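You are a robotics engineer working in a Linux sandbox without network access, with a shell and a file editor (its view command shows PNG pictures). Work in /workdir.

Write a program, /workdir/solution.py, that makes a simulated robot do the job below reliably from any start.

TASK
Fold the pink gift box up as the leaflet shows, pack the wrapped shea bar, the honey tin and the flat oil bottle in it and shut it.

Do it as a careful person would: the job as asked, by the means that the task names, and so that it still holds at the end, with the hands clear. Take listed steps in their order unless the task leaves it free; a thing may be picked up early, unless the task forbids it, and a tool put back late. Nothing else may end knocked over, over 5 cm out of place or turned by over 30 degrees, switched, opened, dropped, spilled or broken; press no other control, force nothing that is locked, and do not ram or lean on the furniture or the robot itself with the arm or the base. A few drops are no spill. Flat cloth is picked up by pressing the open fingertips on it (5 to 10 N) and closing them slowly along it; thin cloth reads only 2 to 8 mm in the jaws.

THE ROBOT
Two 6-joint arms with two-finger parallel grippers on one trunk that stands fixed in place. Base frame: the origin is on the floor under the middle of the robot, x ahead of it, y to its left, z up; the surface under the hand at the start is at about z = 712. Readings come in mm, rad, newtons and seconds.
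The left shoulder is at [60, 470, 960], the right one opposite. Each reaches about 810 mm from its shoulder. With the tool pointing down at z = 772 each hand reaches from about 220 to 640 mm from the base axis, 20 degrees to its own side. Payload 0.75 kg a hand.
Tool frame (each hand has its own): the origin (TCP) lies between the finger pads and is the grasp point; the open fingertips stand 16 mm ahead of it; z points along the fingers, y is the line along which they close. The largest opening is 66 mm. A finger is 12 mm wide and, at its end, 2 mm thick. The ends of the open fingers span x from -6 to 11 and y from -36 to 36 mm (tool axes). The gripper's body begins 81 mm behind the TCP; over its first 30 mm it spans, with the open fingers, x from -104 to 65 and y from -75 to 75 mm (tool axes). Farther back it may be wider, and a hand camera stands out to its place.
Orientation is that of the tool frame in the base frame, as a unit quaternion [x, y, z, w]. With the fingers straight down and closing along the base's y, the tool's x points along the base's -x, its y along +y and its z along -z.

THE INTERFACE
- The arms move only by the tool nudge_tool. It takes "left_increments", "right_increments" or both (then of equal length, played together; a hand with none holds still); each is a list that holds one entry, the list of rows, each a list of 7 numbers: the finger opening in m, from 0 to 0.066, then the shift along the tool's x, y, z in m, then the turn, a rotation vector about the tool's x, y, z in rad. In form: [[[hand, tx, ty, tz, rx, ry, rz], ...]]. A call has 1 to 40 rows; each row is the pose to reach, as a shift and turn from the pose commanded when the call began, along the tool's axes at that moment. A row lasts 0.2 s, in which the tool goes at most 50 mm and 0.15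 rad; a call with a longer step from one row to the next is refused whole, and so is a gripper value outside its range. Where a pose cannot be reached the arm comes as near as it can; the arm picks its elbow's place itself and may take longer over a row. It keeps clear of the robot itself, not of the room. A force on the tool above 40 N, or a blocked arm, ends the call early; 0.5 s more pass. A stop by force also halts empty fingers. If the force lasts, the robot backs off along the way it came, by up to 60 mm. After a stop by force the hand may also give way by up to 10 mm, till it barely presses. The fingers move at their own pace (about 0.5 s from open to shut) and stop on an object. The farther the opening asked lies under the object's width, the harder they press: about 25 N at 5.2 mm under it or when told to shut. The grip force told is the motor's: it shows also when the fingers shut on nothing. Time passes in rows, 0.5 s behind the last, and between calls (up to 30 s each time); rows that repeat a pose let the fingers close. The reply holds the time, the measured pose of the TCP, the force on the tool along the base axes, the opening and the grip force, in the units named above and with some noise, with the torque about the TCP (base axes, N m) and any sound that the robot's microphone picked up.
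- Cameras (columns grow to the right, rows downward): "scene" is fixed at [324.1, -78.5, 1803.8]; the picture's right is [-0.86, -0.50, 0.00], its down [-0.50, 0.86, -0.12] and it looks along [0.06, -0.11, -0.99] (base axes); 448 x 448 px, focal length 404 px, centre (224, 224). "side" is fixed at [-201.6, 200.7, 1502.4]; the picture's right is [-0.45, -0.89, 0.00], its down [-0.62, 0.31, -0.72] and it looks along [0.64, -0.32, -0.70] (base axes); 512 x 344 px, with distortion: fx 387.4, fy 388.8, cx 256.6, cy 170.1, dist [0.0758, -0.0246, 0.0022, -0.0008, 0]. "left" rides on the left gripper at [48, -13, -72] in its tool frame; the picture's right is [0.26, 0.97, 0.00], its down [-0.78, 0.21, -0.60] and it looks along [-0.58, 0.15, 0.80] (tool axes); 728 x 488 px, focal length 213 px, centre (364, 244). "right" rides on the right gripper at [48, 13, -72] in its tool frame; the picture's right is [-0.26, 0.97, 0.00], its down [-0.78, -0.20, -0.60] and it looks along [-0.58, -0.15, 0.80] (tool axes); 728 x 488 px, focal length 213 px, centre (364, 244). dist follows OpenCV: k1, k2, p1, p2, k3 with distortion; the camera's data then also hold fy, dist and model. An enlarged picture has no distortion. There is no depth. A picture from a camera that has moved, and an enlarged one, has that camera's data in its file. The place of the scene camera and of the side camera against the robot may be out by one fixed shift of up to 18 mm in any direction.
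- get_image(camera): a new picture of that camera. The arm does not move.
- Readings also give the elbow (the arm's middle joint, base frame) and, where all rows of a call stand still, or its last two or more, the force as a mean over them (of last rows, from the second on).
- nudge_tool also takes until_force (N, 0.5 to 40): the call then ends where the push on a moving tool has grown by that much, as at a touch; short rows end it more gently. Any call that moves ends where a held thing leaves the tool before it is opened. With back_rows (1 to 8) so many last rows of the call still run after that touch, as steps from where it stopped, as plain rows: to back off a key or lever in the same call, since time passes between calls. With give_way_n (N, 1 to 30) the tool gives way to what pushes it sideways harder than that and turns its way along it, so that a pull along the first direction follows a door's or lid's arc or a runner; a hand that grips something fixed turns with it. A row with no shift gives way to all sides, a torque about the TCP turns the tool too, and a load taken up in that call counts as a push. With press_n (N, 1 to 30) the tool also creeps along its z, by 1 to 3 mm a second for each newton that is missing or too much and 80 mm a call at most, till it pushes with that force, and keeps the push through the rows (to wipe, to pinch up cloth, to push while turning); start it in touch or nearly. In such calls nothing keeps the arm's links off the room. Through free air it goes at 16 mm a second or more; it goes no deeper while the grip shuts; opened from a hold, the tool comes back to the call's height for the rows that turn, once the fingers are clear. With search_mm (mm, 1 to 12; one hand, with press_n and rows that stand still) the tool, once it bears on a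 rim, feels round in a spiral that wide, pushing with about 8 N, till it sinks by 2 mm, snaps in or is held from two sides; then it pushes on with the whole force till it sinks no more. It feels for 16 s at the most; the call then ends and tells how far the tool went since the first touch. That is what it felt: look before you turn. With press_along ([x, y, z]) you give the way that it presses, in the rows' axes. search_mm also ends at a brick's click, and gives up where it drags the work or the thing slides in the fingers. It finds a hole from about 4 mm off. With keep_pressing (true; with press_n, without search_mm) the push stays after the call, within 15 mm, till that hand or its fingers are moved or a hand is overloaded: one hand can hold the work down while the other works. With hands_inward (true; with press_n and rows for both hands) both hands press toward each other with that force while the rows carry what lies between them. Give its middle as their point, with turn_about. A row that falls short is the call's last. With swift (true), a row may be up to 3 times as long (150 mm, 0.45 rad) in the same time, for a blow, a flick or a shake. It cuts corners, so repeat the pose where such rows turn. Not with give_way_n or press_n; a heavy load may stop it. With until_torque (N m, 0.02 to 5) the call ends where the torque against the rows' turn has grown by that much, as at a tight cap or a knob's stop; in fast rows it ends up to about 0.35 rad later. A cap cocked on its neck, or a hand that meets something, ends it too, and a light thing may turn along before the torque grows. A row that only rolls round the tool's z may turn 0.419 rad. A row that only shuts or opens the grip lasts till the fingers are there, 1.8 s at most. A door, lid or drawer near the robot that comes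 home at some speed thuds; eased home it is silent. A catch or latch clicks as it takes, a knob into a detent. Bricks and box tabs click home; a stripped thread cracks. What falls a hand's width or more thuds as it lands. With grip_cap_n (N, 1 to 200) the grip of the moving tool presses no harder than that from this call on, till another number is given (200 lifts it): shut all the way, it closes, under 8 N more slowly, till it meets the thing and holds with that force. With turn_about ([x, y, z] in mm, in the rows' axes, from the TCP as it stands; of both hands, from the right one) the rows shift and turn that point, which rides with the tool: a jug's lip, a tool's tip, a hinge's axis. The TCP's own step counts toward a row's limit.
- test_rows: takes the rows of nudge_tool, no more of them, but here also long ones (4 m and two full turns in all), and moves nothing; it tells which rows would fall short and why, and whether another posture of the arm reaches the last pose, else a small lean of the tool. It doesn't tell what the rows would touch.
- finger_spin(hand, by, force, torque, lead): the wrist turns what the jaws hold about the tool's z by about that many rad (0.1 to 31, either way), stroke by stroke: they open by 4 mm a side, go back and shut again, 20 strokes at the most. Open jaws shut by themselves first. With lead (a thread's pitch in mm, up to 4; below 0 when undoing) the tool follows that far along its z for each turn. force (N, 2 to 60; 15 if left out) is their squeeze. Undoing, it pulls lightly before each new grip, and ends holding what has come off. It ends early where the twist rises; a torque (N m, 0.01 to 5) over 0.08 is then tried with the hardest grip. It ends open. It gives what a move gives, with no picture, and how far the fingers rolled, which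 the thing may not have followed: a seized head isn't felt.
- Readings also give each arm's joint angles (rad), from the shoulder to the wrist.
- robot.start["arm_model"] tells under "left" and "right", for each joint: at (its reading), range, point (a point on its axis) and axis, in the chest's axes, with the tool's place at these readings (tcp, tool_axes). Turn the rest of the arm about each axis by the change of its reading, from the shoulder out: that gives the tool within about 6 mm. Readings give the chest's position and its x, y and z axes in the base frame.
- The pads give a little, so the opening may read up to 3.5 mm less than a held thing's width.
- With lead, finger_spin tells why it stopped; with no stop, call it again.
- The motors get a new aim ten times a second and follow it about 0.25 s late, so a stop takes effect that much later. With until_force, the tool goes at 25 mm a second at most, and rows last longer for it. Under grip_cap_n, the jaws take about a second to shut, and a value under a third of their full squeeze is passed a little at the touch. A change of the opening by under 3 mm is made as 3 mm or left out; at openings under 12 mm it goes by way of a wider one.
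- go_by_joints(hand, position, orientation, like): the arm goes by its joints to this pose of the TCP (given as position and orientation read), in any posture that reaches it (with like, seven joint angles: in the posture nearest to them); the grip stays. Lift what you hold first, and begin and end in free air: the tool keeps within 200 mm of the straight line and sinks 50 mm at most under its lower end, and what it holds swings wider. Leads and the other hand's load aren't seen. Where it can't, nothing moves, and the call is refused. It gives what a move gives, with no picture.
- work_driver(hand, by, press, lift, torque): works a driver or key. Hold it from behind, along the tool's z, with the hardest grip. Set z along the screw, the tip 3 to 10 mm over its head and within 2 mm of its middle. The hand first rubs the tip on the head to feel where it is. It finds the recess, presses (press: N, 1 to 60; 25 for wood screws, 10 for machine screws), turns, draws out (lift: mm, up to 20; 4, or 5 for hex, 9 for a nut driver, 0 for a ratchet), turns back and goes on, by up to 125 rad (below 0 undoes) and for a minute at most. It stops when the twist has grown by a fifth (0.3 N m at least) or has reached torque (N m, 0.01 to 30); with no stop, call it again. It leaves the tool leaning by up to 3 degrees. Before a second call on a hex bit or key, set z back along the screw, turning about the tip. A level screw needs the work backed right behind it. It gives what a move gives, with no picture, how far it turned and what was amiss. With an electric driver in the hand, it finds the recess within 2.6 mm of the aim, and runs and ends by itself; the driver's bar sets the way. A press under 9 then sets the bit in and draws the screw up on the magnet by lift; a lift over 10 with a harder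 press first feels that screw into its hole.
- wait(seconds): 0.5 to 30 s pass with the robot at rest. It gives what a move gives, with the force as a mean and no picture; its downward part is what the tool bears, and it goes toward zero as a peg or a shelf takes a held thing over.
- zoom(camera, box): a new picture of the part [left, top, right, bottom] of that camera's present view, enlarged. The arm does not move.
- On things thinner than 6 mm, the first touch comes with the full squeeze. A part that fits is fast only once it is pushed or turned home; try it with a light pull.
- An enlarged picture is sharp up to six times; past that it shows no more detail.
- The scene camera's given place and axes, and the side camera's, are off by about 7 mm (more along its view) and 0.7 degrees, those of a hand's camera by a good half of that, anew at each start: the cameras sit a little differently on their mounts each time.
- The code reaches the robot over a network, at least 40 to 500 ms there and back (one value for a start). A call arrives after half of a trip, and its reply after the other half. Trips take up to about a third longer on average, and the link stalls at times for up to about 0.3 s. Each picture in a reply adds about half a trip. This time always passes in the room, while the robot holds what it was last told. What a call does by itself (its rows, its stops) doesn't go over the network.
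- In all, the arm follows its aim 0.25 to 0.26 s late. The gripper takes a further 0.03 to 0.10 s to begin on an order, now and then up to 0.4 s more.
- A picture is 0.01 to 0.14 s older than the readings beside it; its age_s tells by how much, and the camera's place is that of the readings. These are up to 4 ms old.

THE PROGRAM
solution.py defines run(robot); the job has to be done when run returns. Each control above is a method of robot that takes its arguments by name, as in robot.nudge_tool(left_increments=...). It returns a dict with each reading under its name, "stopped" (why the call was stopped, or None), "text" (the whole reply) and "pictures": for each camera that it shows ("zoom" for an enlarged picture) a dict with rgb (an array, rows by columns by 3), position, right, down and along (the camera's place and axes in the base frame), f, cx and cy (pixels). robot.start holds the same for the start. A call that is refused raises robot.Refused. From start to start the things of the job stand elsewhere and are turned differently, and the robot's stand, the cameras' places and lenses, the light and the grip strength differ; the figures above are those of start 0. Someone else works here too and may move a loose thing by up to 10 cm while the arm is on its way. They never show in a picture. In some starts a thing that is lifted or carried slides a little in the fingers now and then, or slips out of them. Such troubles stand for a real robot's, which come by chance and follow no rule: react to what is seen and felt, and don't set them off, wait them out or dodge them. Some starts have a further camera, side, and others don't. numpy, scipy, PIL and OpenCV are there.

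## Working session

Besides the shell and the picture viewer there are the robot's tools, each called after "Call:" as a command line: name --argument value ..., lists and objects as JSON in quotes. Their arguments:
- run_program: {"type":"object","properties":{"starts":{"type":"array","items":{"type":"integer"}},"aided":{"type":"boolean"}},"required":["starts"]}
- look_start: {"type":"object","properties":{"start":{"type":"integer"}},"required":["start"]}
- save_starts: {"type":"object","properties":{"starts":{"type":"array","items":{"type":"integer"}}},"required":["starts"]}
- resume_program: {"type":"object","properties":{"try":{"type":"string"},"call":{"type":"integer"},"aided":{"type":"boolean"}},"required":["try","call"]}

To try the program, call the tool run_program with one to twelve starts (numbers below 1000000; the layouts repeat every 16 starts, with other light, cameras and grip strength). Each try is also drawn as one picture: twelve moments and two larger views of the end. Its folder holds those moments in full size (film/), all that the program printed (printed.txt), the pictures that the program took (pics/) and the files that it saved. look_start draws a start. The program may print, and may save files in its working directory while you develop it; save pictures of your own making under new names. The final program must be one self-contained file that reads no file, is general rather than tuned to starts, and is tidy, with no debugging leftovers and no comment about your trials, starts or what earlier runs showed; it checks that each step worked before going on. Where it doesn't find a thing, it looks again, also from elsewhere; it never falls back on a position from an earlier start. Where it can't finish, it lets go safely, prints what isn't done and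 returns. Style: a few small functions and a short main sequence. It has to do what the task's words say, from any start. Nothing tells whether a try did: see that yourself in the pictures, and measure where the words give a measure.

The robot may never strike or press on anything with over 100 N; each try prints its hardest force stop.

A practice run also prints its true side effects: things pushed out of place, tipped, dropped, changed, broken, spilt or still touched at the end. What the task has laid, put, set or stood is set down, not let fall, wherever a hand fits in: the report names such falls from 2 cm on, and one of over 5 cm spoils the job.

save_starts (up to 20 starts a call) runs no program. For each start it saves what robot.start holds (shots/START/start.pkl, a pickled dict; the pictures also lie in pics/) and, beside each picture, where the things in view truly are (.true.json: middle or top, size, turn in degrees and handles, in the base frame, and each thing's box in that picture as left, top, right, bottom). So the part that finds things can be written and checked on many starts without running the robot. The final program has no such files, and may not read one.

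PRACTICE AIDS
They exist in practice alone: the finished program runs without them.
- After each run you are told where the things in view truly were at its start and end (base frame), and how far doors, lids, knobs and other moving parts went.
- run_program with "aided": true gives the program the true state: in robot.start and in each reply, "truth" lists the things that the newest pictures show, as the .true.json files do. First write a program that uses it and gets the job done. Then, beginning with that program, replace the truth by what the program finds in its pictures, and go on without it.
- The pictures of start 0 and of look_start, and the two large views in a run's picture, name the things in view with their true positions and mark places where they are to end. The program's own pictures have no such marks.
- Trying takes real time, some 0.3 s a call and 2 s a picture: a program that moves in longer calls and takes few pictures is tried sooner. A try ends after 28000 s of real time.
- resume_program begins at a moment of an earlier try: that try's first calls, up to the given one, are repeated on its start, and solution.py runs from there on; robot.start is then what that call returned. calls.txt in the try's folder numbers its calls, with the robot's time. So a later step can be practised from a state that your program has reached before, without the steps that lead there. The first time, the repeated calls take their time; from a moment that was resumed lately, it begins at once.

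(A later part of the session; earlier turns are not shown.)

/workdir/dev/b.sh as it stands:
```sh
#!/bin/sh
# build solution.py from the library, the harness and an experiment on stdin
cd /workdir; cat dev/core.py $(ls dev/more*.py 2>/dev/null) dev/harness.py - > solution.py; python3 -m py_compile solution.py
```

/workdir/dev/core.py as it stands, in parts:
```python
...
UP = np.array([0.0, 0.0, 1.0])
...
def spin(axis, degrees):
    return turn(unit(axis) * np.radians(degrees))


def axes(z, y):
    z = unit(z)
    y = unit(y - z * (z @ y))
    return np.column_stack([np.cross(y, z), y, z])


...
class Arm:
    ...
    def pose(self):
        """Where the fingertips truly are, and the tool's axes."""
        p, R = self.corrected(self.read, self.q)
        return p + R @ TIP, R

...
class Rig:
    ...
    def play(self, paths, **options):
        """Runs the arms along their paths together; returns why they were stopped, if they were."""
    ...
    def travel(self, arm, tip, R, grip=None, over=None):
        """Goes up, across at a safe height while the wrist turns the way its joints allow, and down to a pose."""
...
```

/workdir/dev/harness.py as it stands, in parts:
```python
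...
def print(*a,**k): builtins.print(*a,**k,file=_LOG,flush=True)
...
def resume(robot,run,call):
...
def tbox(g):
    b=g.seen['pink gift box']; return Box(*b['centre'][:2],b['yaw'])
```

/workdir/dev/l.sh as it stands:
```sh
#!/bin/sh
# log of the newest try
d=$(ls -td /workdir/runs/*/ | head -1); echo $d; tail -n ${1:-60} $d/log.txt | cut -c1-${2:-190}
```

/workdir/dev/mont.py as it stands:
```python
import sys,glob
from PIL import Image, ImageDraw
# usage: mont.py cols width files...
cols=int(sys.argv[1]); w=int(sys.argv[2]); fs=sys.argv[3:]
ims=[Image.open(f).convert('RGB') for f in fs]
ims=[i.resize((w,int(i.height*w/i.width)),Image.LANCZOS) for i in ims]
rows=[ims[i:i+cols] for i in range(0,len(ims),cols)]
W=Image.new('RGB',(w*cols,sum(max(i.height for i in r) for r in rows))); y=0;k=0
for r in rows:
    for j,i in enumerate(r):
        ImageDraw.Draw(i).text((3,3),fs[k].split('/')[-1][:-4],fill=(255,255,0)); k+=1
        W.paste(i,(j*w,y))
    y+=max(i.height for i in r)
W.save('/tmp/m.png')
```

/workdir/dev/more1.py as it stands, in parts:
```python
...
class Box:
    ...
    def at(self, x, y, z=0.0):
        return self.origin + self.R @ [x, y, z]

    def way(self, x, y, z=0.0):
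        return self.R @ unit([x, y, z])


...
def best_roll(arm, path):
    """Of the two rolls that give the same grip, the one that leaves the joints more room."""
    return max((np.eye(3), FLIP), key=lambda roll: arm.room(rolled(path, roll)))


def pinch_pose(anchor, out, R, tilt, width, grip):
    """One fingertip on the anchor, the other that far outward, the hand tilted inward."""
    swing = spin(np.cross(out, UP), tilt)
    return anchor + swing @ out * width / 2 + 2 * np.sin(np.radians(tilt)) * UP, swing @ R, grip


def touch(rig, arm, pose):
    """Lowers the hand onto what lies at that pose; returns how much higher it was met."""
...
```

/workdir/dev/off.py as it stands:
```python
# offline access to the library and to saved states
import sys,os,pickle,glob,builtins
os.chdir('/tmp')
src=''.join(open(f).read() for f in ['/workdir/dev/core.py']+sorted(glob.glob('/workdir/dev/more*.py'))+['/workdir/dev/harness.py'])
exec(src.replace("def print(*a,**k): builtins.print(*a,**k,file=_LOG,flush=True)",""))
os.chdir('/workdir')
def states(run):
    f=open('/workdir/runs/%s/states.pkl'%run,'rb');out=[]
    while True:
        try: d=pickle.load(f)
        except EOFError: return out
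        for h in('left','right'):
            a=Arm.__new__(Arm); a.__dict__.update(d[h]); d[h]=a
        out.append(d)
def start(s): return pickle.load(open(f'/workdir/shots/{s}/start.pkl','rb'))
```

Call:
resume_program --try "021_start15" --call 29 --aided true

```text
start 15: the program ran to its end; ended at 77 s after 7 calls; force stops 0; side effects: none; picture: runs/022_start15/film.png
truly, at the start (base frame, mm): pink gift box middle [432.0, -93.0, 713.0], turned 178.0 degrees; wrapped shea bar middle [586.0, 116.0, 722.0], turned -154.0 degrees; pink gift box inside top [432.0, -94.0, 715.0], turned 178.0 degrees; honey tin middle [274.0, 125.0, 722.0], turned -2.0 degrees; flat oil bottle middle [470.0, 131.0, 721.0], turned 162.0 degrees; pink gift box right side middle [321.0, -88.0, 713.0], turned to 0.0 degrees (shut 90.0, open 0.0); pink gift box right front ear middle [325.0, 9.0, 713.0], turned to -0.0 degrees (shut 90.0, open 0.0); pink gift box right back ear middle [317.0, -183.0, 713.0], turned to 0.0 degrees (shut 90.0, open 0.0); pink gift box front wall middle [436.0, 3.0, 713.0], turned to -0.0 degrees (shut 90.0, open 0.0); pink gift box back wall middle [428.0, -188.0, 713.0], turned to -0.0 degrees (shut 90.0, open 0.0); pink gift box wall top middle [437.0, 30.0, 713.0], turned to -0.0 degrees (shut 90.0, open 0.0); pink gift box inner wall middle [438.0, 57.0, 713.0], turned to 0.0 degrees (shut 90.0, open 0.0); pink gift box right lid wing middle [324.0, -278.0, 713.0], turned to 0.0 degrees (shut 90.0, open 0.0); pink gift box left side middle [542.0, -97.0, 713.0], turned to 0.0 degrees (shut 90.0, open 0.0); blue dish middle [396.0, 270.0, 719.0], turned 0.0 degrees; pink gift box lid middle [424.0, -279.0, 713.0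], turned to -0.0 degrees (shut 90.0, open 0.0)
truly, at the end (base frame, mm): pink gift box middle [401.0, -146.0, 713.0], turned 178.0 degrees; wrapped shea bar middle [586.0, 116.0, 722.0], turned -154.0 degrees; pink gift box inside top [401.0, -147.0, 715.0], turned 178.0 degrees; honey tin middle [274.0, 125.0, 722.0], turned -2.0 degrees; flat oil bottle middle [470.0, 131.0, 721.0], turned 162.0 degrees; pink gift box right side middle [292.0, -141.0, 723.0], turned to 24.3 degrees (shut 90.0, open 0.0); pink gift box right back ear middle [289.0, -236.0, 723.0], turned to 0.2 degrees (shut 90.0, open 0.0); pink gift box back wall middle [397.0, -241.0, 714.0], turned to 0.0 degrees (shut 90.0, open 0.0); pink gift box right front ear middle [297.0, -44.0, 723.0], turned to 0.0 degrees (shut 90.0, open 0.0); pink gift box front wall middle [405.0, -50.0, 714.0], turned to 0.3 degrees (shut 90.0, open 0.0); pink gift box wall top middle [406.0, -22.0, 714.0], turned to 0.0 degrees (shut 90.0, open 0.0); pink gift box right lid wing middle [293.0, -330.0, 714.0], turned to 0.2 degrees (shut 90.0, open 0.0); pink gift box left side middle [511.0, -150.0, 714.0], turned to 0.2 degrees (shut 90.0, open 0.0); pink gift box inner wall middle [407.0, 4.0, 714.0], turned to 0.0 degrees (shut 90.0, open 0.0); pink gift box lid middle [393.0, -332.0, 714.0], turned to -0.0 degrees (shut 90.0, open 0.0); pink gift box left back ear middle [507.0, -245.0, 714.0], turned to 0.3 degrees (shut 90.0, open 0.0)
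truly, parts that move: pink gift box right side turns from 90 (shut) to 0 (open) degrees: 0 at the start, 0 to 57.3 on the way, 24.3 at the end; pink gift box right front ear turns from 90 (shut) to 0 (open) degrees: -0 at the start, -0 to -0 on the way, 0 at the end; pink gift box right back ear turns from 90 (shut) to 0 (open) degrees: 0 at the start, 0 to 0.2 on the way, 0.2 at the end; pink gift box front wall turns from 90 (shut) to 0 (open) degrees: -0 at the start, -0 to 0.3 on the way, 0.3 at the end; pink gift box back wall turns from 90 (shut) to 0 (open) degrees: -0 at the start, -0 to 0.1 on the way, 0 at the end; pink gift box wall top turns from 90 (shut) to 0 (open) degrees: -0 at the start, -0 to -0 on the way, 0 at the end; pink gift box inner wall turns from 90 (shut) to 0 (open) degrees: 0 at the start, 0 to 0 on the way, 0 at the end; pink gift box right lid wing turns from 90 (shut) to 0 (open) degrees: 0 at the start, 0 to 0.2 on the way, 0.2 at the end
```

```bash
cd /workdir; dev/l.sh 60; python3 dev/mont.py 2 660 $(ls -td runs/*/ | head -1)pics/*zoom.png
```

```text
/workdir/runs/022_start15/
31 R 72s [100.5  12.6  30.1] e [-0.6 -2.5 -1.7] F [4 3 1] w 65.5 0N (401 -146 713 y178 t0) RS=24 
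33 R 74s [95.3 12.5 38.4] e [ 1.4 -2.6 -0.3] F [ 0  1 -3] w 65.9 0N (401 -146 713 y178 t0) RS=24 
35 R 76s [79.4 14.  61.7] e [-0.2 -1.1 -0.9] F [ 1  1 -3] w 65.9 0N (401 -146 713 y178 t0) RS=24 
```

View /tmp/m.png

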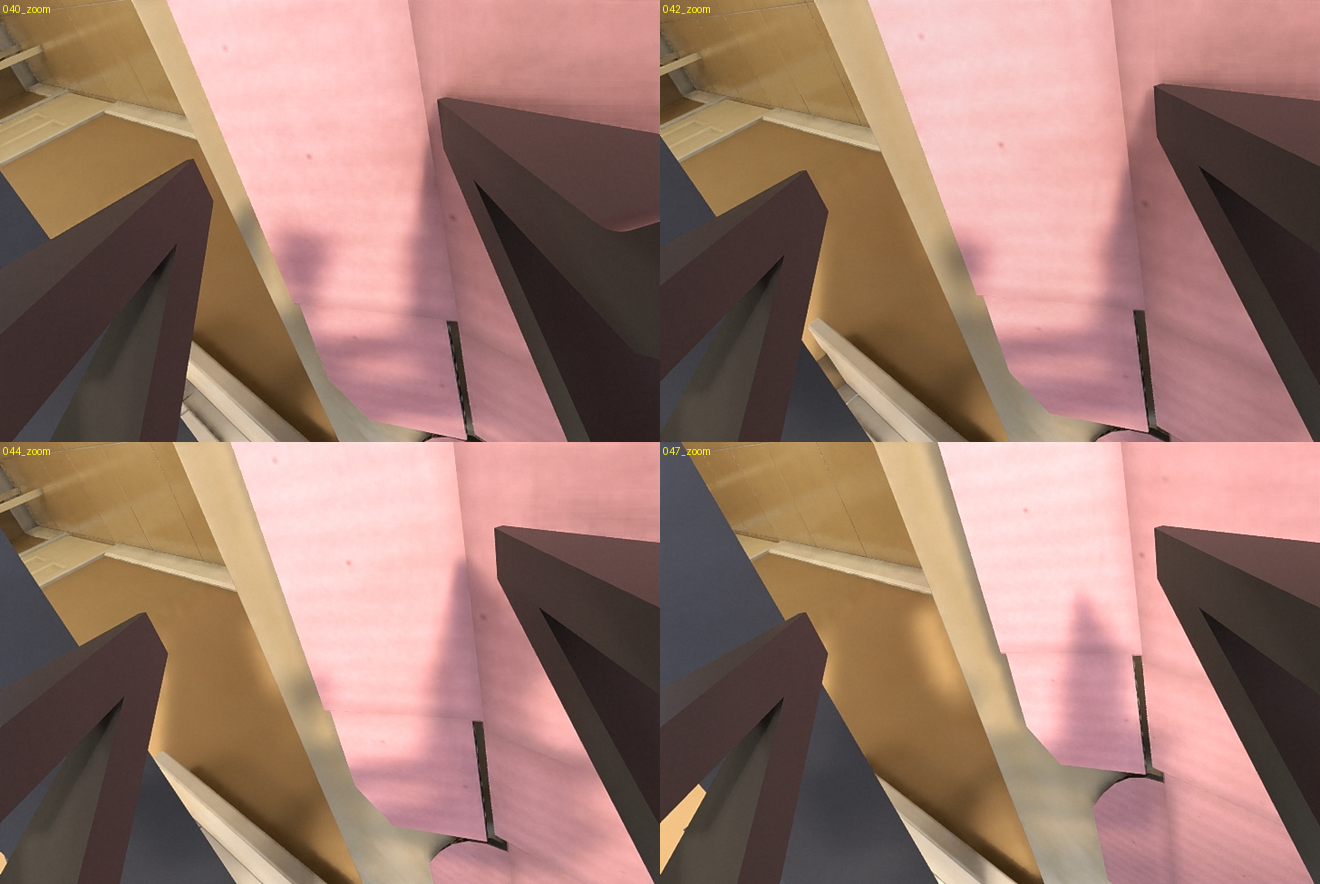

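```bash
cd /workdir; dev/b.sh <<'E'
def run(robot):
    g=resume(robot,'021_start15',7); L,arm=g.arms
    for s,first,squeeze,press in((-1,-1,9,12),(-1,-2,9,12),(-1,-2.7,9,12),(-1,-3.4,9,12),(-1,-2,12,18),(-1,-2.7,12,18),(-1,-2.7,6,12)):
        print('variant',s,first,squeeze,press)
        b=tbox(g); out=b.way(s,0); inset=13
        anchor=b.at(86.5*s,15)-inset*out+3*UP; R=axes(-UP,out)
        R=R@best_roll(arm,[pinch_pose(anchor,out,R,t,50,50) for t in range(0,47,9)])
        g.travel(arm,*pinch_pose(anchor+10*UP,out,R,first,66,66))
        anchor=anchor+touch(g,arm,pinch_pose(anchor,out,R,first,66,66))*UP
        arm.push=-press*UP; w=inset+47.5
        g.play({arm:[pinch_pose(anchor,out,R,first,w,w-6)]*4},grip_cap_n=squeeze)
        g.play({arm:[pinch_pose(anchor,out,R,t,w,w-6) for t in(1,4)]})
        g.play({arm:[pinch_pose(anchor,out,R,t,w,w-6) for t in(7,10)]})
        arm.push=0*UP
        g.play({arm:[pinch_pose(anchor,out,R,10,66,66)]*2+[pinch_pose(anchor+10*UP,out,R,10,66,66)]})
E
```

```text
(no output)
```

Call:
resume_program --try "021_start15" --call 7 --aided true

```text
start 15: the program ran to its end; ended at 95 s after 49 calls; force stops 0; side effects: none; picture: runs/023_start15/film.png
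truly, at the start (base frame, mm): pink gift box middle [432.0, -93.0, 713.0], turned 178.0 degrees; wrapped shea bar middle [586.0, 116.0, 722.0], turned -154.0 degrees; pink gift box inside top [432.0, -94.0, 715.0], turned 178.0 degrees; honey tin middle [274.0, 125.0, 722.0], turned -2.0 degrees; flat oil bottle middle [470.0, 131.0, 721.0], turned 162.0 degrees; pink gift box right side middle [321.0, -88.0, 713.0], turned to 0.0 degrees (shut 90.0, open 0.0); pink gift box right front ear middle [325.0, 9.0, 713.0], turned to -0.0 degrees (shut 90.0, open 0.0); pink gift box right back ear middle [317.0, -183.0, 713.0], turned to 0.0 degrees (shut 90.0, open 0.0); pink gift box front wall middle [436.0, 3.0, 713.0], turned to -0.0 degrees (shut 90.0, open 0.0); pink gift box back wall middle [428.0, -188.0, 713.0], turned to -0.0 degrees (shut 90.0, open 0.0); pink gift box wall top middle [437.0, 30.0, 713.0], turned to -0.0 degrees (shut 90.0, open 0.0); pink gift box inner wall middle [438.0, 57.0, 713.0], turned to 0.0 degrees (shut 90.0, open 0.0); pink gift box right lid wing middle [324.0, -278.0, 713.0], turned to 0.0 degrees (shut 90.0, open 0.0); pink gift box left side middle [542.0, -97.0, 713.0], turned to 0.0 degrees (shut 90.0, open 0.0); blue dish middle [396.0, 270.0, 719.0], turned 0.0 degrees; pink gift box lid middle [424.0, -279.0, 713.0], turned to -0.0 degrees (shut 90.0, open 0.0)
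truly, at the end (base frame, mm): pink gift box middle [366.0, -151.0, 713.0], turned 176.0 degrees; wrapped shea bar middle [586.0, 116.0, 722.0], turned -154.0 degrees; pink gift box inside top [366.0, -153.0, 715.0], turned 176.0 degrees; honey tin middle [274.0, 125.0, 722.0], turned -2.0 degrees; flat oil bottle middle [470.0, 131.0, 721.0], turned 162.0 degrees; pink gift box left side middle [476.0, -159.0, 715.0], turned to 2.5 degrees (shut 90.0, open 0.0); pink gift box left back ear middle [469.0, -254.0, 715.0], turned to 0.2 degrees (shut 90.0, open 0.0); pink gift box left front ear middle [483.0, -62.0, 715.0], turned to 0.2 degrees (shut 90.0, open 0.0); pink gift box back wall middle [359.0, -247.0, 714.0], turned to 0.0 degrees (shut 90.0, open 0.0); pink gift box front wall middle [373.0, -56.0, 714.0], turned to 0.2 degrees (shut 90.0, open 0.0); pink gift box wall top middle [375.0, -28.0, 714.0], turned to 0.0 degrees (shut 90.0, open 0.0); pink gift box left lid wing middle [452.0, -347.0, 714.0], turned to 0.1 degrees (shut 90.0, open 0.0); pink gift box inner wall middle [376.0, -1.0, 714.0], turned to 0.0 degrees (shut 90.0, open 0.0); pink gift box lid middle [353.0, -337.0, 714.0], turned to -0.1 degrees (shut 90.0, open 0.0); pink gift box right side middle [255.0, -143.0, 714.0], turned to 0.2 degrees (shut 90.0, open 0.0); pink gift box right back ear middle [249.0, -238.0, 714.0], turned to 0.3 degrees (shut 90.0, open 0.0)
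truly, parts that move: pink gift box right side turns from 90 (shut) to 0 (open) degrees: 0 at the start, 0 to 0.2 on the way, 0.2 at the end; pink gift box right front ear turns from 90 (shut) to 0 (open) degrees: -0 at the start, -0 to -0 on the way, 0 at the end; pink gift box right back ear turns from 90 (shut) to 0 (open) degrees: 0 at the start, 0 to 0.3 on the way, 0.3 at the end; pink gift box front wall turns from 90 (shut) to 0 (open) degrees: -0 at the start, -0 to 0.2 on the way, 0.2 at the end; pink gift box back wall turns from 90 (shut) to 0 (open) degrees: -0 at the start, -0 to 0.1 on the way, 0 at the end; pink gift box wall top turns from 90 (shut) to 0 (open) degrees: -0 at the start, -0 to -0 on the way, 0 at the end; pink gift box inner wall turns from 90 (shut) to 0 (open) degrees: 0 at the start, 0 to 0 on the way, 0 at the end; pink gift box right lid wing turns from 90 (shut) to 0 (open) degrees: 0 at the start, 0 to 0.1 on the way, 0.1 at the end
```

```bash
cd /workdir; dev/l.sh 70 | grep -v "w 6[56].. 0N.*F \[ *-\?[0-9] *-\?[0-9] *-\?[0-3]\]" | awk '!/w 6[56]/ || /\] w/' | grep -v "[0-9]\]  *w 6[56]XX" | cut -c1-130
```

```text
/workdir/runs/023_start15/
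variant -1 -1 9 12
8 R 18s [-105.7   12.7   10.7] e [ 0.8 -2.3 -1.7] F [-3 -3  1] w 65.9 0N (399 -144 714 y179 t0)  
9 R 19s [-106.2   12.4    7.9] e [ 0.3 -2.6 -1.5] F [-3 -3  2] w 65.9 0N (399 -144 714 y179 t0)  
10 R 21s [-106.1   13.1    3.2] e [ 0.4 -1.9  0.8] F [-3 -2 11] w 65.9 0N (399 -144 713 y179 t0)  
11 R 23s [-103.3   13.9    3.6] e [-1.5 -2.1  0.4] F [ 7  3 16] w 61.6 9N (401 -143 713 y179 t0) LS=0 
12 R 24s [-103.9   14.2    6.3] e [-1.2 -1.8  0.2] F [ 6  3 10] w 61.6 8N (400 -143 713 y179 t0) LS=7 
13 R 26s [-100.2   14.5    8.9] e [ 2.1 -1.5 -0.5] F [ 3  3 10] w 55.8 0N (400 -143 713 y179 t0)  
14 R 28s [-106.9   12.9   17. ] e [ 1.1 -3.  -2.9] F [ 3  3 -3] w 65.5 0N (397 -143 713 y179 t0)  
variant -1 -2 9 12
15 R 30s [-105.7   12.9    9.6] e [ 0.8 -2.1 -2.2] F [-4 -2  2] w 65.5 0N (397 -143 713 y179 t0)  
16 R 31s [-105.1   13.2    6.8] e [ 1.4 -1.8 -2. ] F [-4 -2  1] w 65.5 0N (397 -143 713 y179 t0)  
17 R 32s [-105.3   13.2    2.7] e [ 1.1 -1.8  0.9] F [-6 -5  8] w 65.9 0N (397 -143 713 y179 t0)  
18 R 34s [-103.6   13.2    2.7] e [-0.9 -1.8 -0.1] F [ 4  1 18] w 62.4 8N (398 -143 713 y179 t0)  
19 R 36s [-102.8   11.7    6.2] e [ 1.1 -0.5  0. ] F [6 4 8] w 62.0 8N (397 -144 713 y178 t0) LS=8 
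20 R 37s [-100.6   11.8    9.1] e [ 2.9 -0.4 -0.4] F [ 1  0 11] w 56.9 0N (397 -144 713 y178 t0)  
21 R 39s [-104.7   10.5   14.5] e [ 4.5 -1.6 -5.5] F [ 2  2 -3] w 65.9 0N (394 -144 713 y178 t0)  
variant -1 -2.7 9 12
22 R 41s [-104.8   12.5    8.8] e [ 1.7 -2.5 -2.6] F [-5 -3  2] w 65.9 0N (394 -144 713 y178 t0)  
23 R 42s [-105.2   12.2    5.6] e [ 1.3 -2.8 -2.8] F [-4 -4  2] w 65.9 0N (394 -144 713 y178 t0)  
24 R 44s [-106.3   11.8    2.9] e [ 0.1 -3.2  1.5] F [-10  -6  13] w 65.1 0N (394 -144 713 y178 t0)  
25 R 46s [-105.9   12.1    2.9] e [-2.2 -2.9 -0.1] F [ 5  4 17] w 57.7 9N (394 -144 713 y178 t0)  
26 R 47s [-105.7   13.9    5.9] e [ 0.9 -0.  -0.9] F [6 3 8] w 56.6 5N (391 -145 713 y178 t0) LS=7 
27 R 48s [-104.8   12.6    9.2] e [ 1.4 -0.2 -0.9] F [5 3 8] w 56.6 4N (391 -146 713 y178 t0) LS=13 
28 R 50s [-111.5   10.4   17.7] e [ 1.4 -2.3 -2.9] F [ 4  3 -2] w 65.9 0N (387 -146 713 y178 t0)  
variant -1 -3.4 9 12
29 R 52s [-104.9   13.2    8.7] e [ 1.5 -1.8 -2.2] F [-4 -3  1] w 65.9 0N (387 -146 713 y178 t0)  
30 R 53s [-105.    13.2    5.7] e [ 1.4 -1.8 -2.2] F [-5 -3  1] w 65.9 0N (387 -146 713 y178 t0)  
31 R 55s [-107.2   11.9    3.1] e [-0.8 -3.1  2.2] F [-5 -2  9] w 65.5 0N (387 -146 713 y178 t0)  
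32 R 56s [-106.9   12.4    3. ] e [-4.2 -2.6 -0.3] F [ 8  6 14] w 56.6 3N (388 -146 713 y178 t0)  
33 R 58s [-106.2   11.2    6.1] e [ 0.7  0.2 -1.3] F [7 4 7] w 55.8 1N (384 -148 713 y177 t0) LS=6 
34 R 59s [-105.1   11.4    8.9] e [ 1.3  0.4 -1.8] F [5 3 8] w 55.0 0N (384 -148 713 y177 t0) LS=0 
35 R 61s [-111.8    9.3   18.5] e [ 1.3 -1.5 -2.7] F [ 2  2 -2] w 65.9 0N (380 -148 713 y177 t0) LS=0 
variant -1 -2 12 18
36 R 63s [-104.5   12.9   10. ] e [ 2.  -2.1 -1.7] F [-2 -2  0] w 65.9 0N (380 -148 713 y177 t0) LS=0 
37 R 64s [-104.5   12.8    7.7] e [ 2.  -2.2 -1. ] F [-3 -3  2] w 65.9 0N (380 -148 713 y177 t0) LS=0 
38 R 66s [-104.1   13.5    2.7] e [ 2.4 -1.5  1. ] F [-9 -6 11] w 65.1 0N (380 -148 713 y177 t0) LS=0 
39 R 68s [-103.2   13.7    2.9] e [-0.5 -1.4  0.1] F [ 6  2 22] w 63.2 10N (381 -148 713 y177 t0) LS=1 
40 R 70s [-102.8   14.4    6.6] e [ 0.8 -0.6  0.4] F [ 7  2 12] w 62.8 10N (380 -148 713 y177 t0) LS=9 
41 R 71s [-101.4   14.9    9.7] e [ 1.8 -0.1  0.2] F [ 7  4 12] w 62.0 9N (380 -148 713 y177 t0) LS=17 
42 R 73s [-106.2   13.5   18.1] e [ 1.8 -1.4 -2. ] F [ 2  2 -2] w 65.9 0N (378 -148 713 y177 t0) LS=1 
variant -1 -2.7 12 18
43 R 75s [-104.9   14.     9.8] e [ 1.5 -1.  -1.5] F [-3 -2  1] w 65.9 0N (378 -148 713 y177 t0) LS=1 
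44 R 76s [-105.4   13.8    6.5] e [ 1.1 -1.2 -1.8] F [-4 -2  1] w 65.9 0N (378 -148 713 y177 t0) LS=1 
45 R 78s [-106.6   12.9    2.8] e [-0.2 -2.1  1.5] F [-5 -3 12] w 65.5 0N (378 -148 713 y177 t0) LS=1 
46 R 80s [-105.6   13.2    2.8] e [-2.9 -1.9 -0.1] F [ 6  2 21] w 58.1 13N (379 -148 713 y177 t0) LS=1 
47 R 81s [-106.1   12.1    6.1] e [-0.2  0.1 -0.6] F [ 8  4 12] w 56.6 8N (376 -149 713 y176 t0) LS=9 
48 R 82s [-105.    11.8    9.3] e [ 1.4  0.9 -0.7] F [ 6  4 11] w 56.2 7N (375 -150 713 y176 t0) LS=16 
49 R 84s [-109.8   10.6   16.4] e [ 3.3 -0.1 -4.1] F [ 1  2 -2] w 65.9 0N (371 -150 713 y176 t0) LS=2 
variant -1 -2.7 6 12
50 R 86s [-104.8   12.9   10.1] e [ 1.6 -2.1 -1.3] F [-3 -2  2] w 65.9 0N (371 -150 713 y176 t0) LS=2 
51 R 87s [-104.8   12.9    5.5] e [ 1.7 -2.1 -2.9] F [-3 -2  1] w 65.9 0N (371 -150 713 y176 t0) LS=2 
52 R 89s [-104.8   13.4    3.3] e [ 1.7 -1.6  1.9] F [-9 -6 12] w 65.1 0N (371 -150 713 y176 t0) LS=2 
53 R 91s [-105.    14.     3.2] e [-2.3 -1.1 -0.2] F [ 3  1 16] w 58.9 13N (372 -150 713 y176 t0) LS=2 
54 R 92s [-104.9   14.6    6.1] e [ 0.7  0.8 -1. ] F [6 3 7] w 58.1 4N (369 -151 713 y176 t0) LS=9 
55 R 94s [-105.    14.4    9.1] e [ 1.2  0.6 -1.4] F [4 2 8] w 57.7 4N (368 -151 713 y176 t0) LS=16 
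56 R 95s [-109.2   12.6   18.8] e [ 1.7 -1.1 -2.2] F [ 2  2 -2] w 65.9 0N (366 -151 713 y176 t0) LS=2 
```

```bash
cd /workdir; python3 - <<'E'
exec(open('dev/off.py').read())
for run,rng in(('023_start15',range(8,57)),('021_start15',list(range(9,13))+list(range(26,30))),('014_start15',list(range(5,12))+list(range(17,26)))):
  print(run)
  for d in states(run):
    if d['n'] not in rng: continue
    a=d['right']; p,R=a.pose(); b=d['seen']['pink gift box']; M=spin(UP,b['yaw']); loc=(p-[*b['centre'][:2],712])@M
    if loc[2]>13 or (a.width>65 and loc[2]>4.5): continue
    s=np.sign(loc[0]); y=R[:,1]@M; y*=np.sign(y[0]*s); i=loc-y*a.width/2; o=loc+y*a.width/2
    f=d['seen']['pink gift box '+('left' if s<0 else 'right')+' side']['now']
    print(d['n'],'tilt %.1f along %.1f'%(np.degrees(np.arcsin(y[2])),np.degrees(np.arcsin(R[2,0]))),'inner d %.1f z %.1f  outer r %.1f z %.1f'%(86.5-s*i[0],i[2],s*o[0]-86.5,o[2]),'w',a.width,'sq',a.squeeze,'flap',f,'edge z %.1f'%(1.5+48.3*np.sin(np.radians(f))))
E
```

```text
023_start15
10 tilt -1.7 along -0.3 inner d 13.3 z 4.1  outer r 52.5 z 2.2 w 65.9 sq 0.1 flap 0.2 edge z 1.7
11 tilt -1.1 along -0.8 inner d 14.0 z 4.2  outer r 47.6 z 3.0 w 61.6 sq 9.1 flap 0.8 edge z 2.2
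12 tilt 3.9 along -0.9 inner d 13.3 z 4.2  outer r 48.2 z 8.3 w 61.6 sq 8.3 flap 7.3 edge z 7.6
13 tilt 9.5 along -0.3 inner d 13.8 z 4.3  outer r 41.2 z 13.5 w 55.8 sq 0.0 flap 0.1 edge z 1.6
17 tilt -2.6 along -0.4 inner d 14.1 z 4.2  outer r 51.8 z 1.1 w 65.9 sq 0.3 flap 0.1 edge z 1.6
18 tilt -2.3 along -0.7 inner d 14.0 z 4.0  outer r 48.3 z 1.4 w 62.4 sq 7.8 flap 0.4 edge z 1.8
19 tilt 3.5 along -0.5 inner d 14.7 z 4.3  outer r 47.2 z 8.0 w 62.0 sq 7.5 flap 8.0 edge z 8.2
20 tilt 9.4 along -0.4 inner d 14.0 z 4.5  outer r 42.1 z 13.8 w 56.9 sq 0.1 flap 0.1 edge z 1.6
24 tilt -3.1 along -0.3 inner d 12.7 z 4.6  outer r 52.3 z 1.1 w 65.1 sq 0.1 flap 0.1 edge z 1.6
25 tilt -2.8 along -0.9 inner d 9.4 z 4.3  outer r 48.2 z 1.5 w 57.7 sq 8.9 flap 0.2 edge z 1.7
26 tilt 3.5 along -0.5 inner d 9.0 z 4.2  outer r 47.5 z 7.6 w 56.6 sq 5.4 flap 7.6 edge z 7.9
27 tilt 9.3 along -0.3 inner d 9.6 z 4.6  outer r 46.2 z 13.8 w 56.6 sq 4.4 flap 13.8 edge z 13.0
31 tilt -3.6 along -0.6 inner d 12.0 z 5.1  outer r 53.4 z 1.1 w 65.5 sq 0.1 flap 0.4 edge z 1.8
32 tilt -2.9 along -0.9 inner d 7.9 z 4.4  outer r 48.7 z 1.5 w 56.6 sq 2.8 flap 0.4 edge z 1.8
33 tilt 3.3 along -0.5 inner d 8.2 z 4.5  outer r 47.5 z 7.7 w 55.8 sq 1.2 flap 6.1 edge z 6.6
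34 tilt 9.4 along -0.3 inner d 8.5 z 4.4  outer r 45.7 z 13.4 w 55.0 sq 0.1 flap 0.6 edge z 2.0
38 tilt -2.7 along -0.2 inner d 14.9 z 4.2  outer r 50.1 z 1.2 w 65.1 sq 0.0 flap 0.6 edge z 2.0
39 tilt -2.4 along -0.5 inner d 14.9 z 4.2  outer r 48.3 z 1.6 w 63.2 sq 10.2 flap 1.0 edge z 2.3
40 tilt 3.8 along -0.6 inner d 15.0 z 4.5  outer r 47.7 z 8.7 w 62.8 sq 9.7 flap 9.3 edge z 9.3
41 tilt 9.5 along -0.4 inner d 15.6 z 4.6  outer r 45.5 z 14.9 w 62.0 sq 9.4 flap 17.0 edge z 15.6
45 tilt -3.1 along -0.3 inner d 12.6 z 4.6  outer r 52.8 z 1.1 w 65.5 sq 0.1 flap 1.5 edge z 2.8
46 tilt -2.5 along -0.8 inner d 9.9 z 4.1  outer r 48.2 z 1.5 w 58.1 sq 13.2 flap 1.8 edge z 3.0
47 tilt 3.5 along -0.5 inner d 8.7 z 4.4  outer r 47.8 z 7.8 w 56.6 sq 8.0 flap 9.3 edge z 9.3
48 tilt 9.5 along -0.3 inner d 9.2 z 4.7  outer r 46.2 z 14.0 w 56.2 sq 6.7 flap 16.5 edge z 15.2
52 tilt -3.4 along -0.2 inner d 14.2 z 5.2  outer r 50.8 z 1.3 w 65.1 sq 0.0 flap 2.2 edge z 3.4
53 tilt -2.7 along -0.6 inner d 10.9 z 4.5  outer r 47.9 z 1.8 w 58.9 sq 12.6 flap 2.4 edge z 3.5
54 tilt 3.4 along -0.6 inner d 10.6 z 4.4  outer r 47.4 z 7.9 w 58.1 sq 4.0 flap 9.9 edge z 9.8
55 tilt 9.2 along -0.2 inner d 10.0 z 4.5  outer r 47.0 z 13.7 w 57.7 sq 3.6 flap 16.3 edge z 15.1
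021_start15
10 tilt -2.4 along -0.5 inner d 13.1 z 4.0  outer r 52.7 z 1.3 w 65.9 sq 0.1 flap 0.2 edge z 1.7
11 tilt -2.0 along -0.9 inner d 14.0 z 3.9  outer r 47.2 z 1.8 w 61.2 sq 8.9 flap 0.9 edge z 2.3
27 tilt -2.2 along -0.2 inner d 13.2 z 4.8  outer r 52.3 z 2.3 w 65.5 sq 0.1 flap 0.2 edge z 1.7
28 tilt -1.6 along -0.1 inner d 13.6 z 4.9  outer r 46.9 z 3.1 w 60.5 sq 8.7 flap 0.9 edge z 2.3
014_start15
5 tilt -2.4 along 0.4 inner d 13.8 z 5.0  outer r 52.0 z 2.2 w 65.9 sq 0.1 flap 0.0 edge z 1.5
6 tilt -2.4 along 0.2 inner d 13.9 z 5.0  outer r 51.9 z 2.2 w 65.9 sq 0.1 flap 0.0 edge z 1.5
7 tilt -2.3 along 0.5 inner d 12.3 z 4.9  outer r 47.0 z 2.5 w 59.3 sq 6.3 flap 0.1 edge z 1.6
8 tilt 1.7 along 0.5 inner d 11.6 z 4.8  outer r 47.7 z 6.6 w 59.3 sq 5.9 flap 5.1 edge z 5.8
9 tilt 5.6 along 0.2 inner d 11.8 z 4.8  outer r 46.8 z 10.5 w 58.9 sq 4.7 flap 9.9 edge z 9.8
10 tilt 9.7 along 0.2 inner d 11.7 z 4.6  outer r 46.0 z 14.4 w 58.5 sq 4.0 flap 15.0 edge z 14.0
11 tilt 13.4 along -0.3 inner d 11.5 z 5.3  outer r 29.5 z 15.0 w 42.1 sq 0.0 flap 2.4 edge z 3.5
17 tilt -2.4 along 0.4 inner d 15.2 z 5.2  outer r 50.6 z 2.5 w 65.9 sq 0.0 flap 2.4 edge z 3.5
18 tilt -2.6 along 0.1 inner d 15.3 z 5.4  outer r 50.5 z 2.5 w 65.9 sq 0.0 flap 2.4 edge z 3.5
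19 tilt -2.5 along 0.1 inner d 10.0 z 4.8  outer r 46.9 z 2.4 w 56.9 sq 8.2 flap 2.4 edge z 3.5
20 tilt 1.9 along 0.3 inner d 10.3 z 4.9  outer r 46.5 z 6.8 w 56.9 sq 9.6 flap 7.8 edge z 8.1
21 tilt 5.3 along 0.2 inner d 10.2 z 4.9  outer r 46.2 z 10.1 w 56.6 sq 8.9 flap 11.9 edge z 11.5
22 tilt 9.4 along 0.2 inner d 10.5 z 5.0  outer r 45.4 z 14.2 w 56.6 sq 7.8 flap 16.7 edge z 15.4
23 tilt 13.7 along 0.2 inner d 10.5 z 5.0  outer r 44.1 z 18.3 w 56.2 sq 9.2 flap 22.0 edge z 19.6
```

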